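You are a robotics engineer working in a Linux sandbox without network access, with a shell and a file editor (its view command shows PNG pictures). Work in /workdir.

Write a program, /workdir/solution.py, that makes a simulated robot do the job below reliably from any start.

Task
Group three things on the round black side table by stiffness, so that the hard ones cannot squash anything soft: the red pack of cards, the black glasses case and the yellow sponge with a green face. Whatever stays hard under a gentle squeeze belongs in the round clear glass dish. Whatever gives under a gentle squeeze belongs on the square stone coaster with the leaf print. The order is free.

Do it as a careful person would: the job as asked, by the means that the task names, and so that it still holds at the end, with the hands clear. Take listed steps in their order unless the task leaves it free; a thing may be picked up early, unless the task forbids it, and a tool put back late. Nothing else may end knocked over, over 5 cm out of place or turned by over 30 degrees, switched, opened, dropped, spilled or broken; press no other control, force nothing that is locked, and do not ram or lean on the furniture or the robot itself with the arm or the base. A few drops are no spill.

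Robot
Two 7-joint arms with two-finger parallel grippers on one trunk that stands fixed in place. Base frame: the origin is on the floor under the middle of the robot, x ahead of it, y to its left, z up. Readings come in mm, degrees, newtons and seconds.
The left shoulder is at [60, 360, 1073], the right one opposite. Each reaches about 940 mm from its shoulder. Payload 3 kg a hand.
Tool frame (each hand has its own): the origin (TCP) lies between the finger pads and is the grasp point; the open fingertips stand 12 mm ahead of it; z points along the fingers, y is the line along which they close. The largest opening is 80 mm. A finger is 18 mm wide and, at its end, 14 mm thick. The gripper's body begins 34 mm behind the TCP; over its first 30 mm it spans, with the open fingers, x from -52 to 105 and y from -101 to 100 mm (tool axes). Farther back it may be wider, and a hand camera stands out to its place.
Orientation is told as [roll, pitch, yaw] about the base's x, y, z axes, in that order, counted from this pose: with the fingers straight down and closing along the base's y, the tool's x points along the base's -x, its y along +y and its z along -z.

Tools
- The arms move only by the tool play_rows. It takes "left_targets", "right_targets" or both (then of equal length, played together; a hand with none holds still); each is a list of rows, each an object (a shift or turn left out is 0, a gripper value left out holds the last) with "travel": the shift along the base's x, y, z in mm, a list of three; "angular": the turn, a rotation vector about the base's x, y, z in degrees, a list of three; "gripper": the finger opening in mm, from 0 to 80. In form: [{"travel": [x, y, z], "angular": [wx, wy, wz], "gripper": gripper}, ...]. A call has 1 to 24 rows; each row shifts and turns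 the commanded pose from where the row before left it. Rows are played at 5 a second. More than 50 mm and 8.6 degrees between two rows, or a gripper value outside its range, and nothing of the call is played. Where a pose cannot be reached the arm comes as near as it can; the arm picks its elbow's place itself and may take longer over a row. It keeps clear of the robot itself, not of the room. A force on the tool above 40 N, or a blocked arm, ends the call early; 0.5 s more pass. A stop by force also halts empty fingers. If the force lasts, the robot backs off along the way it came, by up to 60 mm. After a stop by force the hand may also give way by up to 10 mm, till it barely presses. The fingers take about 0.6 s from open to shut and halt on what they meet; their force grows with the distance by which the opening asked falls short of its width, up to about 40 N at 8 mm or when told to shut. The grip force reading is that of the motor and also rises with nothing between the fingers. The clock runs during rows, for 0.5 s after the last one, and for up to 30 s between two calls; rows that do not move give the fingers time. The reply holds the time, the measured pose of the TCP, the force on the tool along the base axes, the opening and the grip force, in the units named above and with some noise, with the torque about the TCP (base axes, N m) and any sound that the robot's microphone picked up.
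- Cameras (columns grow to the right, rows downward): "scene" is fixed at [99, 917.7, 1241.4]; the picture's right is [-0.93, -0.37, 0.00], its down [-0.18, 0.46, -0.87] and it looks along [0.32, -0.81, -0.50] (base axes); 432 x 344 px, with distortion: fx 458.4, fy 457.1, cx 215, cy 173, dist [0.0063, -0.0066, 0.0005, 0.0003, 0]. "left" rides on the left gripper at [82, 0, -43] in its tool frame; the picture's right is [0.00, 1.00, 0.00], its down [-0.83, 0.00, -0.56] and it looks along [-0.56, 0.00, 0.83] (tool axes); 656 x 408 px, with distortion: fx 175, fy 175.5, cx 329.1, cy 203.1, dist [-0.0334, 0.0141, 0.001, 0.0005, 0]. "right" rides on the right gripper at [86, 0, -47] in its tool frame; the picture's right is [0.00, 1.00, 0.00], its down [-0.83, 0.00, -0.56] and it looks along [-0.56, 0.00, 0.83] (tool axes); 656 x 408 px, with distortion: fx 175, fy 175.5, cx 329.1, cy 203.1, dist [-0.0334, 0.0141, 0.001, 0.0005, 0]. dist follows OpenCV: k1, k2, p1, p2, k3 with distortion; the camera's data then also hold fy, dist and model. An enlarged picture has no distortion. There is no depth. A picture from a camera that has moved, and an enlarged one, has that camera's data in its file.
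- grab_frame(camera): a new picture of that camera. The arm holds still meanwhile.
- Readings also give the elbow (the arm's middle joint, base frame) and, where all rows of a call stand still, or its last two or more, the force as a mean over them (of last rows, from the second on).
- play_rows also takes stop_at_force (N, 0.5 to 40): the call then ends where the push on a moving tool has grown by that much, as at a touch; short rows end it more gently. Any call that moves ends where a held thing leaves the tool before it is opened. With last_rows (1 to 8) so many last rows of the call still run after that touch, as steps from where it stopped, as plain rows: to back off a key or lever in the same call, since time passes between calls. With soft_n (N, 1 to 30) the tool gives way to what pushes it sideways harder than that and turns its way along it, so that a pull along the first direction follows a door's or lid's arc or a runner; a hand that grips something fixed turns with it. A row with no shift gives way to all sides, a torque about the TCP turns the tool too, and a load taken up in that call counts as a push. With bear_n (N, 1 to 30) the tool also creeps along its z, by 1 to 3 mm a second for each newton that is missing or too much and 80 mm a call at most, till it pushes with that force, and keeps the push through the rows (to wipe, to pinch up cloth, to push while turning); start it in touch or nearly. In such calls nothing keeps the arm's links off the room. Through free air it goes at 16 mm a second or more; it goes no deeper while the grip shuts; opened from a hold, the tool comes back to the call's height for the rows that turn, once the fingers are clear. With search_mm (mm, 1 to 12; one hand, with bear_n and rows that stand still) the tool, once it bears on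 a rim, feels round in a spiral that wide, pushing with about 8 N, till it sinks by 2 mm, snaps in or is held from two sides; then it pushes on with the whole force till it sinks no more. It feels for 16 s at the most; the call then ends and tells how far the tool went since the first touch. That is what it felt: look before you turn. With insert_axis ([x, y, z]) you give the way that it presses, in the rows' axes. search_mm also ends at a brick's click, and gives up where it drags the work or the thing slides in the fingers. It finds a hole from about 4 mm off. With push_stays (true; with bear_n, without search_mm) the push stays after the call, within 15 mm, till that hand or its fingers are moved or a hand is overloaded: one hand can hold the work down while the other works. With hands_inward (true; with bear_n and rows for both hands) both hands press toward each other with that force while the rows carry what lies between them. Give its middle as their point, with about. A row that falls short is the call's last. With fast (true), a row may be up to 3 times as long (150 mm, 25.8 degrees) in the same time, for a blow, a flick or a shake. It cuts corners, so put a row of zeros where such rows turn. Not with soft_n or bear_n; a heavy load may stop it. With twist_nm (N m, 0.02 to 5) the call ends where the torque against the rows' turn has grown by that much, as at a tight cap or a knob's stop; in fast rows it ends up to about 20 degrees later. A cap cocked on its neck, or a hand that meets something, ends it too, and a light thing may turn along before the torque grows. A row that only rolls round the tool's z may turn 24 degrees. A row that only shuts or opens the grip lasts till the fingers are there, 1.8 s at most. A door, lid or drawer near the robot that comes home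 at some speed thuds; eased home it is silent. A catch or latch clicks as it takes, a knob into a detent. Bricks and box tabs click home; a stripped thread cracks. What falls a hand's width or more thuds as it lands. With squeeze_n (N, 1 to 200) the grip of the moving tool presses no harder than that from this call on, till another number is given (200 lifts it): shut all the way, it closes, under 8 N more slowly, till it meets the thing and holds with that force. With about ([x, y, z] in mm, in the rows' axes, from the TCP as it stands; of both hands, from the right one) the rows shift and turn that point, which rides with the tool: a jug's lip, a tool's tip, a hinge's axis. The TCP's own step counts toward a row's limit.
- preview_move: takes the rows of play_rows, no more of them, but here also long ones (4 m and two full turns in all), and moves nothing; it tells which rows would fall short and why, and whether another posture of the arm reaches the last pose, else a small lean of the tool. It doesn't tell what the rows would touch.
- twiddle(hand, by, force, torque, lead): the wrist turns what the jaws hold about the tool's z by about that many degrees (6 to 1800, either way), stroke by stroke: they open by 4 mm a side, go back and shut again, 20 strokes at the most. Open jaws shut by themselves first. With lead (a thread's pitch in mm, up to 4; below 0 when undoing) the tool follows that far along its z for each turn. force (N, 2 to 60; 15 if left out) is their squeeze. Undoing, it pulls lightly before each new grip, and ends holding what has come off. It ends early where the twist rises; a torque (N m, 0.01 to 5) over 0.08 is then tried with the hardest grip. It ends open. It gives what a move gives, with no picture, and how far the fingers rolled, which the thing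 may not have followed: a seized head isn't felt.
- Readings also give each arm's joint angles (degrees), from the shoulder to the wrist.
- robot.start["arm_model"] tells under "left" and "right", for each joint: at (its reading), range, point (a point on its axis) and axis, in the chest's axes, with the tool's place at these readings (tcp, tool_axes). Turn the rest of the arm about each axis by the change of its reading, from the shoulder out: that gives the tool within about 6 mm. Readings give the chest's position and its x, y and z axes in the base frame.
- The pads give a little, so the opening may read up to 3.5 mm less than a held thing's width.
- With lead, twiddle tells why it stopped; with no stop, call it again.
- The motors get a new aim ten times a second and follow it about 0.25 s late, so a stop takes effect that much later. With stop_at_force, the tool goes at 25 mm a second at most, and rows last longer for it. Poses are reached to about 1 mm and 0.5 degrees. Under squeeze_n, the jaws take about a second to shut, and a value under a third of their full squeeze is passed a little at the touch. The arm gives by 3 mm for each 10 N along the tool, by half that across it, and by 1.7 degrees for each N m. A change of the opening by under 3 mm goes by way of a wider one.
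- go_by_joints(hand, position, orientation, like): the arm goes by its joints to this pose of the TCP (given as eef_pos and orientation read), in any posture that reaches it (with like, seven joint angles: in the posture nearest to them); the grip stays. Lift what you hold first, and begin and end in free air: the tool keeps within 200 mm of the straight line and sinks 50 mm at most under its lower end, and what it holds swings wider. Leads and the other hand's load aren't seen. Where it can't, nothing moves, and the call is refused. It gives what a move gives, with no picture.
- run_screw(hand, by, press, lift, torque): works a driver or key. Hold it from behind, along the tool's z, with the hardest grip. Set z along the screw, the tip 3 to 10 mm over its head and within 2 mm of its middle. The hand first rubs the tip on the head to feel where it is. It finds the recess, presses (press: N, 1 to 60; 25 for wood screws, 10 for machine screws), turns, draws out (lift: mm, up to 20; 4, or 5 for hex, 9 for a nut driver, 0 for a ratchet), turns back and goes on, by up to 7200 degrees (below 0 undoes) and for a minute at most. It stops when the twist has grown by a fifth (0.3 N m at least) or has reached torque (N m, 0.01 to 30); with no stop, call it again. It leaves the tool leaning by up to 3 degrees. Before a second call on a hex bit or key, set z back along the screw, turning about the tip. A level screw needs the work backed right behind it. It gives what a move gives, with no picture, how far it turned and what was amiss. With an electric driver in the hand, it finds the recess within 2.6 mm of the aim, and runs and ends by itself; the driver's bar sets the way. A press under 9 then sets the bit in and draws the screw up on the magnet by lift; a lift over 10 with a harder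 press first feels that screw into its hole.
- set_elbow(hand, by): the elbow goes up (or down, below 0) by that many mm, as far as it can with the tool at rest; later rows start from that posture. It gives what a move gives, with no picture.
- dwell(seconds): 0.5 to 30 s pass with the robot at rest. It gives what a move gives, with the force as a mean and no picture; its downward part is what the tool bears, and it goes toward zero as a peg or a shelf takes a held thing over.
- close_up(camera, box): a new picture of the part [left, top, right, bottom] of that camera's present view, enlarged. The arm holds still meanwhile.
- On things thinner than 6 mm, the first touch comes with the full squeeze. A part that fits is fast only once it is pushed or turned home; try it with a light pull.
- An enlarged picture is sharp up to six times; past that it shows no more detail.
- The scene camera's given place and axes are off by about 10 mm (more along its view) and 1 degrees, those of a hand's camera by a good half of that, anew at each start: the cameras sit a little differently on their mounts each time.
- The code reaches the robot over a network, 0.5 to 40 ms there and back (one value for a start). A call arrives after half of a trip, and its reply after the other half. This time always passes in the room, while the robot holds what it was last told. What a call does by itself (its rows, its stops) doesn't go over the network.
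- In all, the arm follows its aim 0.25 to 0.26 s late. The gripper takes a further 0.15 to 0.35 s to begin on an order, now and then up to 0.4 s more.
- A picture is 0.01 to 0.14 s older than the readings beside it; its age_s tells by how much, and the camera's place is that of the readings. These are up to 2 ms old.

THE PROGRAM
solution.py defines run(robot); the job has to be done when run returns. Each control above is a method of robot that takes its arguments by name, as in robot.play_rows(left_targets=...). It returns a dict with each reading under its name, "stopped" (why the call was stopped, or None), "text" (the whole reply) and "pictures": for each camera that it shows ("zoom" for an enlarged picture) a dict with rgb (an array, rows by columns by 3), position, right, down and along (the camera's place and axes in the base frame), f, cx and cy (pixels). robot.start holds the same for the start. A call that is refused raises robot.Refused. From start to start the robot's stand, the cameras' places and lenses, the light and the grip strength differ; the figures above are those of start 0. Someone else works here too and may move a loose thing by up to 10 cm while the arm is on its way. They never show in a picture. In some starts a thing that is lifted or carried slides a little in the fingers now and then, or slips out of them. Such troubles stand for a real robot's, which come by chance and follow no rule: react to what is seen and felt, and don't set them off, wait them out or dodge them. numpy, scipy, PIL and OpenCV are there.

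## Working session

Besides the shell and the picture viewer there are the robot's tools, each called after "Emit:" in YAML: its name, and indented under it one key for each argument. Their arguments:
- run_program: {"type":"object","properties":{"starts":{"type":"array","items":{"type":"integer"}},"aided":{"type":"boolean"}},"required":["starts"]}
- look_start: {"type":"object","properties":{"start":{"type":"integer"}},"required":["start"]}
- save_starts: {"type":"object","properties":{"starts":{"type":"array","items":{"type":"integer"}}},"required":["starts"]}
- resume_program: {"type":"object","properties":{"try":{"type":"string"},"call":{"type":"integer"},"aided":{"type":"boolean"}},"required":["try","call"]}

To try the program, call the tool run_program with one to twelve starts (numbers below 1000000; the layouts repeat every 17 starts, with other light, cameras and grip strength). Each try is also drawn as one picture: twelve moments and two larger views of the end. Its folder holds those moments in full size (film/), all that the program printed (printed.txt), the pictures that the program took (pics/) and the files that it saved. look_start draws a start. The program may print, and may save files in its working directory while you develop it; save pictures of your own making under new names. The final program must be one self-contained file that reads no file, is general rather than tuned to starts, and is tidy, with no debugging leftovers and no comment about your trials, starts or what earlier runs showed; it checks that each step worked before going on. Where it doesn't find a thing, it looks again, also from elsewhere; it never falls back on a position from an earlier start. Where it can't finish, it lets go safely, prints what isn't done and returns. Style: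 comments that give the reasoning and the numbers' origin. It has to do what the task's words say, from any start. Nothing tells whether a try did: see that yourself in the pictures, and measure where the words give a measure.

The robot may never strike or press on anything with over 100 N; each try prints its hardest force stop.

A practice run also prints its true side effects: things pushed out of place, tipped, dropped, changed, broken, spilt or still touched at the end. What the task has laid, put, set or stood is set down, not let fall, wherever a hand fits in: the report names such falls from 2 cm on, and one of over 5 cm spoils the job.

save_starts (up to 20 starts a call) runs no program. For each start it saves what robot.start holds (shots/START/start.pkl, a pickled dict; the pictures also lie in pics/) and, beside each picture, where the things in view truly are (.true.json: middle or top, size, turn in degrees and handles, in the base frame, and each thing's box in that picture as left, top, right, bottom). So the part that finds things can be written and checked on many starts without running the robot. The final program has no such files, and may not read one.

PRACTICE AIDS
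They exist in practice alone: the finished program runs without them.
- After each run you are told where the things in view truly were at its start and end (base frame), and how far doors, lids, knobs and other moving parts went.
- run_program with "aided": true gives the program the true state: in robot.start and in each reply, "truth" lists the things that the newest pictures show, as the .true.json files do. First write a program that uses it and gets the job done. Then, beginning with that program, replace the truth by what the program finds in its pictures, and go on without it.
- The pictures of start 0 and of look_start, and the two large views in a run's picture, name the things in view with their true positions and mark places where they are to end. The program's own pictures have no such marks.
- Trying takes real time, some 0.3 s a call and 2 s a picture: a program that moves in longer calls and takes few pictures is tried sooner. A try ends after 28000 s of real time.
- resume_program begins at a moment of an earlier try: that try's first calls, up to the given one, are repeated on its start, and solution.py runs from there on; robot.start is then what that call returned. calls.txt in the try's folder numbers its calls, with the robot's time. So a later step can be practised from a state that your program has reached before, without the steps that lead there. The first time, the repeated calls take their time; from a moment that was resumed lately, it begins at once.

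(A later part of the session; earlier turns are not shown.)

Emit:
run_program:
  starts: [112,113,114,115,116,117,118,119,120,121,122,123]

```text
start 112: the program ran to its end; ended at 225 s after 106 calls; force stops 0; side effects: none; picture: runs/028_start112/film.png
truly, at the start (base frame, mm): sponge middle [544.0, 94.0, 557.0]; stone coaster middle [535.0, -76.0, 540.0], turned -163.0 degrees; pack of cards middle [654.0, -95.0, 544.0], turned -45.0 degrees; glass dish middle [544.0, 94.0, 557.0], turned -160.0 degrees; glasses case middle [718.0, 32.0, 555.0], turned -105.0 degrees
truly, at the end (base frame, mm): sponge middle [537.0, -77.0, 561.0]; stone coaster middle [535.0, -76.0, 540.0], turned -163.0 degrees; pack of cards middle [519.0, 114.0, 556.0], turned -41.0 degrees; glass dish middle [545.0, 93.0, 557.0], turned -160.0 degrees; glasses case middle [561.0, 80.0, 569.0], turned -131.0 degrees
The sponge gives: 59 mm at 2 N, 48 mm at 8 N.
The pack of cards stays hard: 66 mm at 2 N, 66 mm at 8 N.
The glasses case stays hard: 64 mm at 2 N, 63 mm at 8 N.
Done: the sponge was set down in its place, the stone coaster.
Done: the pack of cards was set down in its place, the glass dish.
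Done: the glasses case was set down in its place, the glass dish.

start 113: the program ran to its end; ended at 217 s after 104 calls; force stops 0; side effects: none; picture: runs/028_start113/film.png
truly, at the start (base frame, mm): sponge middle [508.0, 129.0, 557.0]; stone coaster middle [500.0, -40.0, 540.0], turned -163.0 degrees; pack of cards middle [619.0, -60.0, 544.0], turned -45.0 degrees; glass dish middle [508.0, 129.0, 557.0], turned -160.0 degrees; glasses case middle [682.0, 67.0, 555.0], turned -105.0 degrees
truly, at the end (base frame, mm): sponge middle [501.0, -39.0, 561.0]; stone coaster middle [500.0, -40.0, 540.0], turned -163.0 degrees; pack of cards middle [542.0, 109.0, 559.0], turned -31.0 degrees; glass dish middle [509.0, 128.0, 557.0], turned -160.0 degrees; glasses case middle [487.0, 142.0, 569.0], turned -120.0 degrees
The sponge gives: 62 mm at 2 N, 47 mm at 8 N.
The pack of cards stays hard: 66 mm at 2 N, 66 mm at 8 N.
The glasses case stays hard: 72 mm at 2 N, 72 mm at 8 N.
Done: the sponge was set down in its place, the stone coaster.
Done: the pack of cards was set down in its place, the glass dish.
Done: the glasses case was set down in its place, the glass dish.

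start 114: the program ran to its end; ended at 227 s after 107 calls; force stops 0; side effects: none; picture: runs/028_start114/film.png
truly, at the start (base frame, mm): sponge middle [544.0, 94.0, 557.0]; stone coaster middle [535.0, -76.0, 540.0], turned -163.0 degrees; pack of cards middle [654.0, -95.0, 544.0], turned -45.0 degrees; glass dish middle [544.0, 94.0, 557.0], turned -160.0 degrees; glasses case middle [718.0, 32.0, 555.0], turned -105.0 degrees
truly, at the end (base frame, mm): sponge middle [535.0, -75.0, 561.0]; stone coaster middle [535.0, -76.0, 540.0], turned -163.0 degrees; pack of cards middle [573.0, 70.0, 558.0], turned -41.0 degrees; glass dish middle [544.0, 94.0, 557.0], turned -160.0 degrees; glasses case middle [524.0, 113.0, 567.0], turned -131.0 degrees
The sponge gives: 62 mm at 2 N, 50 mm at 8 N.
The pack of cards stays hard: 66 mm at 2 N, 66 mm at 8 N.
The glasses case stays hard: 64 mm at 2 N, 63 mm at 8 N.
Done: the sponge was set down in its place, the stone coaster.
Done: the pack of cards was set down in its place, the glass dish.
Done: the glasses case was set down in its place, the glass dish.

start 115: the program ran to its end; ended at 222 s after 105 calls; force stops 0; side effects: none; picture: runs/028_start115/film.png
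truly, at the start (base frame, mm): sponge middle [508.0, 129.0, 557.0]; stone coaster middle [500.0, -40.0, 540.0], turned -163.0 degrees; pack of cards middle [619.0, -60.0, 544.0], turned -45.0 degrees; glass dish middle [508.0, 129.0, 557.0], turned -160.0 degrees; glasses case middle [682.0, 67.0, 555.0], turned -105.0 degrees
truly, at the end (base frame, mm): sponge middle [500.0, -41.0, 561.0]; stone coaster middle [500.0, -40.0, 540.0], turned -163.0 degrees; pack of cards middle [540.0, 110.0, 558.0], turned -30.0 degrees; glass dish middle [508.0, 129.0, 557.0], turned -160.0 degrees; glasses case middle [485.0, 144.0, 568.0], turned -121.0 degrees
The sponge gives: 62 mm at 2 N, 49 mm at 8 N.
The pack of cards stays hard: 66 mm at 2 N, 66 mm at 8 N.
The glasses case stays hard: 63 mm at 2 N, 63 mm at 8 N.
Done: the sponge was set down in its place, the stone coaster.
Done: the pack of cards was set down in its place, the glass dish.
Done: the glasses case was set down in its place, the glass dish.

start 116: the program ran to its end; ended at 226 s after 109 calls; force stops 0; side effects: none; picture: runs/028_start116/film.png
truly, at the start (base frame, mm): sponge middle [544.0, 94.0, 557.0]; stone coaster middle [535.0, -76.0, 540.0], turned -163.0 degrees; pack of cards middle [654.0, -95.0, 544.0], turned -45.0 degrees; glass dish middle [544.0, 94.0, 557.0], turned -160.0 degrees; glasses case middle [718.0, 32.0, 555.0], turned -105.0 degrees
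truly, at the end (base frame, mm): sponge middle [534.0, -76.0, 561.0]; stone coaster middle [535.0, -76.0, 540.0], turned -163.0 degrees; pack of cards middle [524.0, 127.0, 559.0], turned -61.0 degrees; glass dish middle [543.0, 95.0, 557.0], turned -160.0 degrees; glasses case middle [553.0, 78.0, 569.0], turned -150.0 degrees
The sponge gives: 60 mm at 2 N, 49 mm at 8 N.
The pack of cards stays hard: 66 mm at 2 N, 66 mm at 8 N.
The glasses case stays hard: 72 mm at 2 N, 62 mm at 14 N.
Done: the sponge was set down in its place, the stone coaster.
Done: the pack of cards was set down in its place, the glass dish.
Done: the glasses case was set down in its place, the glass dish.

start 117: the program ran to its end; ended at 235 s after 107 calls; force stops 0; side effects: none; picture: runs/028_start117/film.png
truly, at the start (base frame, mm): sponge middle [544.0, 94.0, 557.0]; stone coaster middle [535.0, -76.0, 540.0], turned -163.0 degrees; pack of cards middle [654.0, -95.0, 544.0], turned -45.0 degrees; glass dish middle [544.0, 94.0, 557.0], turned -160.0 degrees; glasses case middle [718.0, 32.0, 555.0], turned -105.0 degrees
truly, at the end (base frame, mm): sponge middle [535.0, -76.0, 561.0]; stone coaster middle [535.0, -76.0, 540.0], turned -163.0 degrees; pack of cards middle [533.0, 129.0, 559.0], turned -72.0 degrees; glass dish middle [544.0, 94.0, 557.0], turned -160.0 degrees; glasses case middle [550.0, 79.0, 569.0], turned -160.0 degrees
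The sponge gives: 62 mm at 2 N, 49 mm at 8 N.
The pack of cards stays hard: 66 mm at 2 N, 66 mm at 8 N.
The glasses case stays hard: 64 mm at 2 N, 63 mm at 8 N.
Done: the sponge was set down in its place, the stone coaster.
Done: the pack of cards was set down in its place, the glass dish.
Done: the glasses case was set down in its place, the glass dish.

start 118: the program ran to its end; ended at 341 s after 163 calls; force stops 0; side effects: none; picture: runs/028_start118/film.png
truly, at the start (base frame, mm): sponge middle [544.0, 94.0, 557.0]; stone coaster middle [535.0, -76.0, 540.0], turned -163.0 degrees; pack of cards middle [654.0, -95.0, 544.0], turned -45.0 degrees; glass dish middle [544.0, 94.0, 557.0], turned -160.0 degrees; glasses case middle [718.0, 32.0, 555.0], turned -105.0 degrees
truly, at the end (base frame, mm): sponge middle [533.0, -77.0, 561.0]; stone coaster middle [535.0, -76.0, 540.0], turned -163.0 degrees; pack of cards middle [570.0, 73.0, 556.0], turned -41.0 degrees; glass dish middle [544.0, 93.0, 557.0], turned -160.0 degrees; glasses case middle [521.0, 115.0, 569.0], turned -131.0 degrees
The sponge gives: 62 mm at 2 N, 53 mm at 8 N.
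The pack of cards stays hard: 66 mm at 2 N, 66 mm at 8 N.
The pack of cards needs another attempt: it slipped out of the fingers.
The pack of cards lies too tight to grip: sliding it clear.
The pack of cards lies too tight to grip: sliding it clear.
The glasses case stays hard: 63 mm at 2 N, 63 mm at 8 N.
Done: the sponge was set down in its place, the stone coaster.
Done: the pack of cards was set down in its place, the glass dish.
Done: the glasses case was set down in its place, the glass dish.

start 119: the program ran to its end; ended at 218 s after 107 calls; force stops 0; side effects: none; picture: runs/028_start119/film.png
truly, at the start (base frame, mm): sponge middle [473.0, 94.0, 557.0]; stone coaster middle [465.0, -76.0, 540.0], turned -163.0 degrees; pack of cards middle [583.0, -95.0, 544.0], turned -45.0 degrees; glass dish middle [473.0, 94.0, 557.0], turned -160.0 degrees; glasses case middle [647.0, 32.0, 555.0], turned -105.0 degrees; plain lumbar cushion middle [997.0, 26.0, 844.0]
truly, at the end (base frame, mm): sponge middle [462.0, -75.0, 561.0]; stone coaster middle [465.0, -76.0, 540.0], turned -163.0 degrees; pack of cards middle [450.0, 122.0, 557.0], turned -49.0 degrees; glass dish middle [472.0, 94.0, 557.0], turned -160.0 degrees; glasses case middle [489.0, 75.0, 569.0], turned -140.0 degrees
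The sponge gives: 57 mm at 2 N, 42 mm at 11 N.
The pack of cards stays hard: 66 mm at 2 N, 66 mm at 8 N.
The glasses case stays hard: 72 mm at 2 N, 71 mm at 8 N.
Done: the sponge was set down in its place, the stone coaster.
Done: the pack of cards was set down in its place, the glass dish.
Done: the glasses case was set down in its place, the glass dish.

start 120: the program ran to its end; ended at 216 s after 105 calls; force stops 0; side effects: none; picture: runs/028_start120/film.png
truly, at the start (base frame, mm): sponge middle [508.0, 129.0, 557.0]; stone coaster middle [500.0, -40.0, 540.0], turned -163.0 degrees; pack of cards middle [619.0, -60.0, 544.0], turned -45.0 degrees; glass dish middle [508.0, 129.0, 557.0], turned -160.0 degrees; glasses case middle [682.0, 67.0, 555.0], turned -105.0 degrees
truly, at the end (base frame, mm): sponge middle [499.0, -40.0, 561.0]; stone coaster middle [500.0, -40.0, 540.0], turned -163.0 degrees; pack of cards middle [479.0, 151.0, 557.0], turned -40.0 degrees; glass dish middle [508.0, 129.0, 557.0], turned -160.0 degrees; glasses case middle [525.0, 115.0, 569.0], turned -130.0 degrees
The sponge gives: 59 mm at 2 N, 48 mm at 8 N.
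The pack of cards stays hard: 66 mm at 2 N, 66 mm at 8 N.
The glasses case stays hard: 73 mm at 2 N, 71 mm at 8 N.
Done: the sponge was set down in its place, the stone coaster.
Done: the pack of cards was set down in its place, the glass dish.
Done: the glasses case was set down in its place, the glass dish.

start 121: the program ran to its end; ended at 225 s after 108 calls; force stops 0; side effects: none; picture: runs/028_start121/film.png
truly, at the start (base frame, mm): sponge middle [544.0, 94.0, 557.0]; stone coaster middle [535.0, -76.0, 540.0], turned -163.0 degrees; pack of cards middle [654.0, -95.0, 544.0], turned -45.0 degrees; glass dish middle [544.0, 94.0, 557.0], turned -160.0 degrees; glasses case middle [718.0, 32.0, 555.0], turned -105.0 degrees
truly, at the end (base frame, mm): sponge middle [533.0, -76.0, 561.0]; stone coaster middle [535.0, -76.0, 540.0], turned -163.0 degrees; pack of cards middle [517.0, 115.0, 556.0], turned -41.0 degrees; glass dish middle [543.0, 94.0, 557.0], turned -160.0 degrees; glasses case middle [558.0, 82.0, 570.0], turned -130.0 degrees
The sponge gives: 55 mm at 2 N, 39 mm at 11 N.
The pack of cards stays hard: 66 mm at 2 N, 66 mm at 8 N.
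The glasses case stays hard: 63 mm at 2 N, 63 mm at 8 N.
Done: the sponge was set down in its place, the stone coaster.
Done: the pack of cards was set down in its place, the glass dish.
Done: the glasses case was set down in its place, the glass dish.

start 122: the program ran to its end; ended at 223 s after 106 calls; force stops 0; side effects: none; picture: runs/028_start122/film.png
truly, at the start (base frame, mm): sponge middle [473.0, 94.0, 557.0]; stone coaster middle [465.0, -76.0, 540.0], turned -163.0 degrees; pack of cards middle [583.0, -95.0, 544.0], turned -45.0 degrees; glass dish middle [473.0, 94.0, 557.0], turned -160.0 degrees; glasses case middle [647.0, 32.0, 555.0], turned -105.0 degrees; lattice cushion middle [959.0, 140.0, 617.0]
truly, at the end (base frame, mm): sponge middle [465.0, -77.0, 561.0]; stone coaster middle [465.0, -76.0, 540.0], turned -163.0 degrees; pack of cards middle [455.0, 117.0, 556.0], turned -48.0 degrees; glass dish middle [476.0, 91.0, 557.0], turned -160.0 degrees; glasses case middle [490.0, 76.0, 570.0], turned -139.0 degrees
The sponge gives: 62 mm at 2 N, 53 mm at 8 N.
The pack of cards stays hard: 66 mm at 2 N, 66 mm at 8 N.
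The glasses case stays hard: 65 mm at 2 N, 64 mm at 8 N.
Done: the sponge was set down in its place, the stone coaster.
Done: the pack of cards was set down in its place, the glass dish.
Done: the glasses case was set down in its place, the glass dish.

start 123: the program ran to its end; ended at 218 s after 106 calls; force stops 0; side effects: none; picture: runs/028_start123/film.png
truly, at the start (base frame, mm): sponge middle [508.0, 129.0, 557.0]; stone coaster middle [500.0, -40.0, 540.0], turned -163.0 degrees; pack of cards middle [619.0, -60.0, 544.0], turned -45.0 degrees; glass dish middle [508.0, 129.0, 557.0], turned -160.0 degrees; glasses case middle [682.0, 67.0, 555.0], turned -105.0 degrees
truly, at the end (base frame, mm): sponge middle [500.0, -40.0, 561.0]; stone coaster middle [500.0, -40.0, 540.0], turned -163.0 degrees; pack of cards middle [533.0, 98.0, 558.0], turned -49.0 degrees; glass dish middle [510.0, 127.0, 557.0], turned -160.0 degrees; glasses case middle [493.0, 149.0, 568.0], turned -139.0 degrees
The sponge gives: 57 mm at 2 N, 40 mm at 11 N.
The pack of cards stays hard: 66 mm at 2 N, 66 mm at 8 N.
The glasses case stays hard: 73 mm at 2 N, 72 mm at 8 N.
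Done: the sponge was set down in its place, the stone coaster.
Done: the pack of cards was set down in its place, the glass dish.
Done: the glasses case was set down in its place, the glass dish.
```

```bash
cd /workdir && cp solution.py solution_028.py
```

```text
(no output)
```

View /workdir/runs/028_start118/film.png

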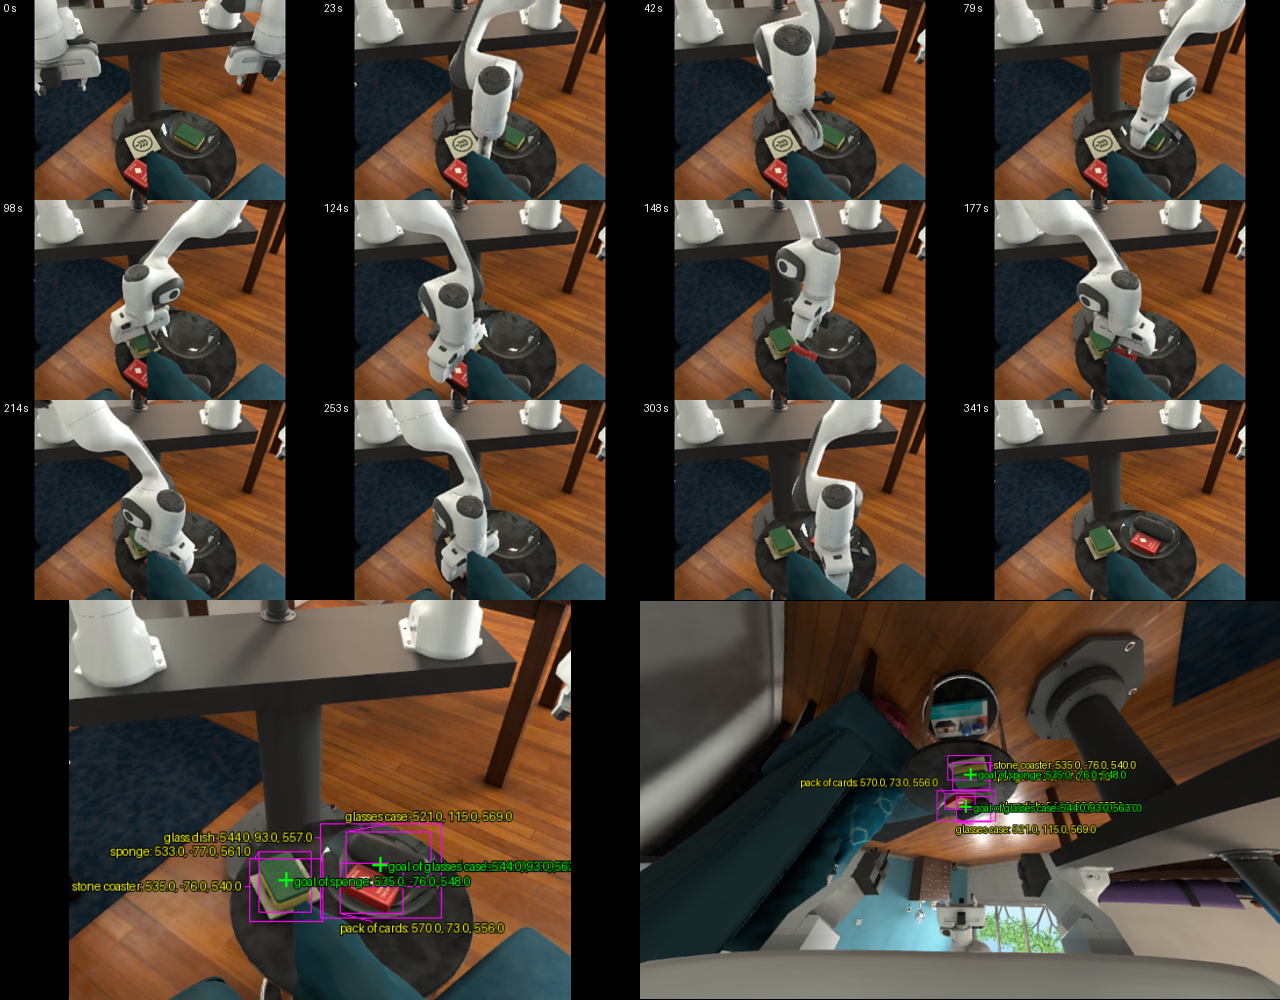

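Emit:
run_program:
  starts: [124,125,126,127,128,129,130,131,132,133,134,135]

```text
start 124: the program ran to its end; ended at 225 s after 106 calls; force stops 0; side effects: none; picture: runs/029_start124/film.png
truly, at the start (base frame, mm): sponge middle [544.0, 94.0, 557.0]; stone coaster middle [535.0, -76.0, 540.0], turned -163.0 degrees; pack of cards middle [654.0, -95.0, 544.0], turned -45.0 degrees; glass dish middle [544.0, 94.0, 557.0], turned -160.0 degrees; glasses case middle [718.0, 32.0, 555.0], turned -105.0 degrees
truly, at the end (base frame, mm): sponge middle [535.0, -76.0, 561.0]; stone coaster middle [535.0, -76.0, 540.0], turned -163.0 degrees; pack of cards middle [566.0, 66.0, 557.0], turned -49.0 degrees; glass dish middle [544.0, 94.0, 557.0], turned -160.0 degrees; glasses case middle [526.0, 117.0, 568.0], turned -140.0 degrees
The sponge gives: 59 mm at 2 N, 48 mm at 8 N.
The pack of cards stays hard: 66 mm at 2 N, 66 mm at 8 N.
The glasses case stays hard: 64 mm at 2 N, 63 mm at 8 N.
Done: the sponge was set down in its place, the stone coaster.
Done: the pack of cards was set down in its place, the glass dish.
Done: the glasses case was set down in its place, the glass dish.

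start 125: the program ran to its end; ended at 217 s after 107 calls; force stops 0; side effects: none; picture: runs/029_start125/film.png
truly, at the start (base frame, mm): sponge middle [473.0, 94.0, 557.0]; stone coaster middle [465.0, -76.0, 540.0], turned -163.0 degrees; pack of cards middle [583.0, -95.0, 544.0], turned -45.0 degrees; glass dish middle [473.0, 94.0, 557.0], turned -160.0 degrees; glasses case middle [647.0, 32.0, 555.0], turned -105.0 degrees
truly, at the end (base frame, mm): sponge middle [461.0, -75.0, 561.0]; stone coaster middle [465.0, -76.0, 540.0], turned -163.0 degrees; pack of cards middle [501.0, 73.0, 556.0], turned -41.0 degrees; glass dish middle [475.0, 93.0, 557.0], turned -160.0 degrees; glasses case middle [454.0, 111.0, 570.0], turned -130.0 degrees
The sponge gives: 55 mm at 2 N, 39 mm at 11 N.
The pack of cards stays hard: 66 mm at 2 N, 66 mm at 8 N.
The glasses case stays hard: 72 mm at 2 N, 72 mm at 8 N.
Done: the sponge was set down in its place, the stone coaster.
Done: the pack of cards was set down in its place, the glass dish.
Done: the glasses case was set down in its place, the glass dish.

start 126: the program ran to its end; ended at 272 s after 130 calls; force stops 0; side effects: none; picture: runs/029_start126/film.png
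truly, at the start (base frame, mm): sponge middle [508.0, 129.0, 557.0]; stone coaster middle [500.0, -40.0, 540.0], turned -163.0 degrees; pack of cards middle [619.0, -60.0, 544.0], turned -45.0 degrees; glass dish middle [508.0, 129.0, 557.0], turned -160.0 degrees; glasses case middle [682.0, 67.0, 555.0], turned -105.0 degrees
truly, at the end (base frame, mm): sponge middle [500.0, -40.0, 561.0]; stone coaster middle [500.0, -40.0, 540.0], turned -163.0 degrees; pack of cards middle [539.0, 105.0, 559.0], turned -40.0 degrees; glass dish middle [509.0, 129.0, 557.0], turned -160.0 degrees; glasses case middle [499.0, 139.0, 569.0], turned -130.0 degrees
The sponge gives: 62 mm at 2 N, 48 mm at 8 N.
The pack of cards stays hard: 66 mm at 2 N, 66 mm at 8 N.
The glasses case stays hard: 72 mm at 2 N, 71 mm at 8 N.
The glasses case needs another attempt: it slipped out of the fingers.
Done: the sponge was set down in its place, the stone coaster.
Done: the pack of cards was set down in its place, the glass dish.
Done: the glasses case was set down in its place, the glass dish.

start 127: the program ran to its end; ended at 216 s after 105 calls; force stops 0; side effects: none; picture: runs/029_start127/film.png
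truly, at the start (base frame, mm): sponge middle [544.0, 94.0, 557.0]; stone coaster middle [535.0, -76.0, 540.0], turned -163.0 degrees; pack of cards middle [654.0, -95.0, 544.0], turned -45.0 degrees; glass dish middle [544.0, 94.0, 557.0], turned -160.0 degrees; glasses case middle [718.0, 32.0, 555.0], turned -105.0 degrees
truly, at the end (base frame, mm): sponge middle [536.0, -75.0, 561.0]; stone coaster middle [535.0, -76.0, 540.0], turned -163.0 degrees; pack of cards middle [508.0, 107.0, 559.0], turned -20.0 degrees; glass dish middle [543.0, 94.0, 557.0], turned -160.0 degrees; glasses case middle [560.0, 91.0, 569.0], turned -110.0 degrees
The sponge gives: 59 mm at 2 N, 49 mm at 8 N.
The pack of cards stays hard: 66 mm at 2 N, 66 mm at 8 N.
The glasses case stays hard: 64 mm at 2 N, 63 mm at 8 N.
Done: the sponge was set down in its place, the stone coaster.
Done: the pack of cards was set down in its place, the glass dish.
Done: the glasses case was set down in its place, the glass dish.

start 128: the program ran to its end; ended at 214 s after 105 calls; force stops 0; side effects: none; picture: runs/029_start128/film.png
truly, at the start (base frame, mm): sponge middle [508.0, 129.0, 557.0]; stone coaster middle [500.0, -40.0, 540.0], turned -163.0 degrees; pack of cards middle [619.0, -60.0, 544.0], turned -45.0 degrees; glass dish middle [508.0, 129.0, 557.0], turned -160.0 degrees; glasses case middle [682.0, 67.0, 555.0], turned -105.0 degrees; lattice cushion middle [994.0, 175.0, 617.0]
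truly, at the end (base frame, mm): sponge middle [500.0, -39.0, 561.0]; stone coaster middle [500.0, -40.0, 540.0], turned -163.0 degrees; pack of cards middle [489.0, 156.0, 557.0], turned -50.0 degrees; glass dish middle [511.0, 128.0, 557.0], turned -160.0 degrees; glasses case middle [529.0, 109.0, 569.0], turned -139.0 degrees
The sponge gives: 59 mm at 2 N, 47 mm at 8 N.
The pack of cards stays hard: 66 mm at 2 N, 66 mm at 8 N.
The glasses case stays hard: 72 mm at 2 N, 71 mm at 8 N.
Done: the sponge was set down in its place, the stone coaster.
Done: the pack of cards was set down in its place, the glass dish.
Done: the glasses case was set down in its place, the glass dish.

start 129: the program ran to its end; ended at 226 s after 106 calls; force stops 0; side effects: none; picture: runs/029_start129/film.png
truly, at the start (base frame, mm): sponge middle [544.0, 94.0, 557.0]; stone coaster middle [535.0, -76.0, 540.0], turned -163.0 degrees; pack of cards middle [654.0, -95.0, 544.0], turned -45.0 degrees; glass dish middle [544.0, 94.0, 557.0], turned -160.0 degrees; glasses case middle [718.0, 32.0, 555.0], turned -105.0 degrees
truly, at the end (base frame, mm): sponge middle [535.0, -76.0, 561.0]; stone coaster middle [535.0, -76.0, 540.0], turned -163.0 degrees; pack of cards middle [567.0, 67.0, 557.0], turned -49.0 degrees; glass dish middle [545.0, 94.0, 557.0], turned -160.0 degrees; glasses case middle [526.0, 116.0, 568.0], turned -140.0 degrees
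The sponge gives: 62 mm at 2 N, 49 mm at 8 N.
The pack of cards stays hard: 66 mm at 2 N, 66 mm at 8 N.
The glasses case stays hard: 64 mm at 2 N, 63 mm at 8 N.
Done: the sponge was set down in its place, the stone coaster.
Done: the pack of cards was set down in its place, the glass dish.
Done: the glasses case was set down in its place, the glass dish.

start 130: the program ran to its end; ended at 216 s after 106 calls; force stops 0; side effects: none; picture: runs/029_start130/film.png
truly, at the start (base frame, mm): sponge middle [508.0, 129.0, 557.0]; stone coaster middle [500.0, -40.0, 540.0], turned -163.0 degrees; pack of cards middle [619.0, -60.0, 544.0], turned -45.0 degrees; glass dish middle [508.0, 129.0, 557.0], turned -160.0 degrees; glasses case middle [682.0, 67.0, 555.0], turned -105.0 degrees
truly, at the end (base frame, mm): sponge middle [499.0, -43.0, 561.0]; stone coaster middle [500.0, -40.0, 540.0], turned -163.0 degrees; pack of cards middle [481.0, 147.0, 558.0], turned -30.0 degrees; glass dish middle [512.0, 128.0, 557.0], turned -160.0 degrees; glasses case middle [533.0, 116.0, 569.0], turned -120.0 degrees
The sponge gives: 58 mm at 2 N, 42 mm at 11 N.
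The pack of cards stays hard: 66 mm at 2 N, 66 mm at 8 N.
The glasses case stays hard: 72 mm at 2 N, 71 mm at 8 N.
Done: the sponge was set down in its place, the stone coaster.
Done: the pack of cards was set down in its place, the glass dish.
Done: the glasses case was set down in its place, the glass dish.

start 131: the program ran to its end; ended at 227 s after 105 calls; force stops 0; side effects: none; picture: runs/029_start131/film.png
truly, at the start (base frame, mm): sponge middle [544.0, 94.0, 557.0]; stone coaster middle [535.0, -76.0, 540.0], turned -163.0 degrees; pack of cards middle [654.0, -95.0, 544.0], turned -45.0 degrees; glass dish middle [544.0, 94.0, 557.0], turned -160.0 degrees; glasses case middle [718.0, 32.0, 555.0], turned -105.0 degrees
truly, at the end (base frame, mm): sponge middle [534.0, -75.0, 561.0]; stone coaster middle [535.0, -76.0, 540.0], turned -163.0 degrees; pack of cards middle [573.0, 77.0, 558.0], turned -30.0 degrees; glass dish middle [542.0, 96.0, 557.0], turned -160.0 degrees; glasses case middle [518.0, 111.0, 568.0], turned -121.0 degrees
The sponge gives: 62 mm at 2 N, 52 mm at 8 N.
The pack of cards stays hard: 66 mm at 2 N, 66 mm at 8 N.
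The glasses case stays hard: 63 mm at 2 N, 63 mm at 8 N.
Done: the sponge was set down in its place, the stone coaster.
Done: the pack of cards was set down in its place, the glass dish.
Done: the glasses case was set down in its place, the glass dish.

start 132: the program ran to its end; ended at 372 s after 184 calls; force stops 0; side effects: none; picture: runs/029_start132/film.png
truly, at the start (base frame, mm): sponge middle [508.0, 129.0, 557.0]; stone coaster middle [500.0, -40.0, 540.0], turned -163.0 degrees; pack of cards middle [619.0, -60.0, 544.0], turned -45.0 degrees; glass dish middle [508.0, 129.0, 557.0], turned -160.0 degrees; glasses case middle [682.0, 67.0, 555.0], turned -105.0 degrees
truly, at the end (base frame, mm): sponge middle [498.0, -40.0, 561.0]; stone coaster middle [500.0, -40.0, 540.0], turned -163.0 degrees; pack of cards middle [514.0, 91.0, 559.0], turned -80.0 degrees; glass dish middle [508.0, 129.0, 557.0], turned -160.0 degrees; glasses case middle [505.0, 147.0, 568.0], turned 10.0 degrees
The sponge gives: 62 mm at 2 N, 50 mm at 8 N.
The pack of cards stays hard: 66 mm at 2 N, 66 mm at 8 N.
The pack of cards needs another attempt: it slipped out of the fingers.
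The pack of cards needs another attempt: it slipped out of the fingers.
The pack of cards lies too tight to grip: sliding it clear.
The pack of cards lies too tight to grip: sliding it clear.
The glasses case stays hard: 72 mm at 2 N, 72 mm at 8 N.
Done: the sponge was set down in its place, the stone coaster.
Done: the pack of cards was set down in its place, the glass dish.
Done: the glasses case was set down in its place, the glass dish.

start 133: the program ran to its end; ended at 222 s after 105 calls; force stops 0; side effects: none; picture: runs/029_start133/film.png
truly, at the start (base frame, mm): sponge middle [544.0, 94.0, 557.0]; stone coaster middle [535.0, -76.0, 540.0], turned -163.0 degrees; pack of cards middle [654.0, -95.0, 544.0], turned -45.0 degrees; glass dish middle [544.0, 94.0, 557.0], turned -160.0 degrees; glasses case middle [718.0, 32.0, 555.0], turned -105.0 degrees
truly, at the end (base frame, mm): sponge middle [534.0, -76.0, 561.0]; stone coaster middle [535.0, -76.0, 540.0], turned -163.0 degrees; pack of cards middle [515.0, 112.0, 558.0], turned -30.0 degrees; glass dish middle [545.0, 94.0, 557.0], turned -160.0 degrees; glasses case middle [564.0, 89.0, 570.0], turned -115.0 degrees
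The sponge gives: 60 mm at 2 N, 48 mm at 8 N.
The pack of cards stays hard: 66 mm at 2 N, 66 mm at 8 N.
The glasses case stays hard: 63 mm at 2 N, 63 mm at 8 N.
Done: the sponge was set down in its place, the stone coaster.
Done: the pack of cards was set down in its place, the glass dish.
Done: the glasses case was set down in its place, the glass dish.

start 134: the program ran to its end; ended at 218 s after 106 calls; force stops 0; side effects: none; picture: runs/029_start134/film.png
truly, at the start (base frame, mm): sponge middle [544.0, 94.0, 557.0]; stone coaster middle [535.0, -76.0, 540.0], turned -163.0 degrees; pack of cards middle [654.0, -95.0, 544.0], turned -45.0 degrees; glass dish middle [544.0, 94.0, 557.0], turned -160.0 degrees; glasses case middle [718.0, 32.0, 555.0], turned -105.0 degrees
truly, at the end (base frame, mm): sponge middle [534.0, -76.0, 561.0]; stone coaster middle [535.0, -76.0, 540.0], turned -163.0 degrees; pack of cards middle [526.0, 125.0, 559.0], turned -61.0 degrees; glass dish middle [546.0, 92.0, 557.0], turned -160.0 degrees; glasses case middle [556.0, 80.0, 569.0], turned -150.0 degrees
The sponge gives: 61 mm at 2 N, 49 mm at 8 N.
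The pack of cards stays hard: 66 mm at 2 N, 66 mm at 8 N.
The glasses case stays hard: 64 mm at 2 N, 63 mm at 8 N.
Done: the sponge was set down in its place, the stone coaster.
Done: the pack of cards was set down in its place, the glass dish.
Done: the glasses case was set down in its place, the glass dish.

start 135: the program ran to its end; ended at 226 s after 106 calls; force stops 0; side effects: none; picture: runs/029_start135/film.png
truly, at the start (base frame, mm): sponge middle [544.0, 94.0, 557.0]; stone coaster middle [535.0, -76.0, 540.0], turned -163.0 degrees; pack of cards middle [654.0, -95.0, 544.0], turned -45.0 degrees; glass dish middle [544.0, 94.0, 557.0], turned -160.0 degrees; glasses case middle [718.0, 32.0, 555.0], turned -105.0 degrees
truly, at the end (base frame, mm): sponge middle [535.0, -76.0, 561.0]; stone coaster middle [535.0, -76.0, 540.0], turned -163.0 degrees; pack of cards middle [575.0, 75.0, 559.0], turned -31.0 degrees; glass dish middle [542.0, 95.0, 557.0], turned -160.0 degrees; glasses case middle [520.0, 109.0, 567.0], turned -121.0 degrees
The sponge gives: 60 mm at 2 N, 40 mm at 11 N.
The pack of cards stays hard: 66 mm at 2 N, 66 mm at 8 N.
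The glasses case stays hard: 63 mm at 2 N, 63 mm at 8 N.
Done: the sponge was set down in its place, the stone coaster.
Done: the pack of cards was set down in its place, the glass dish.
Done: the glasses case was set down in its place, the glass dish.
```

```bash
cd /workdir && cmp solution.py solution_028.py && echo same && python3 -m py_compile solution.py && wc -l solution.py && grep -nE "open\(|pickle|truth|imwrite|\.save\(|np\.load" solution.py; grep -niE "#.*(start [0-9]|trial|earlier run|try [0-9])" solution.py; echo done
```

```text
same
1483 solution.py
done
```

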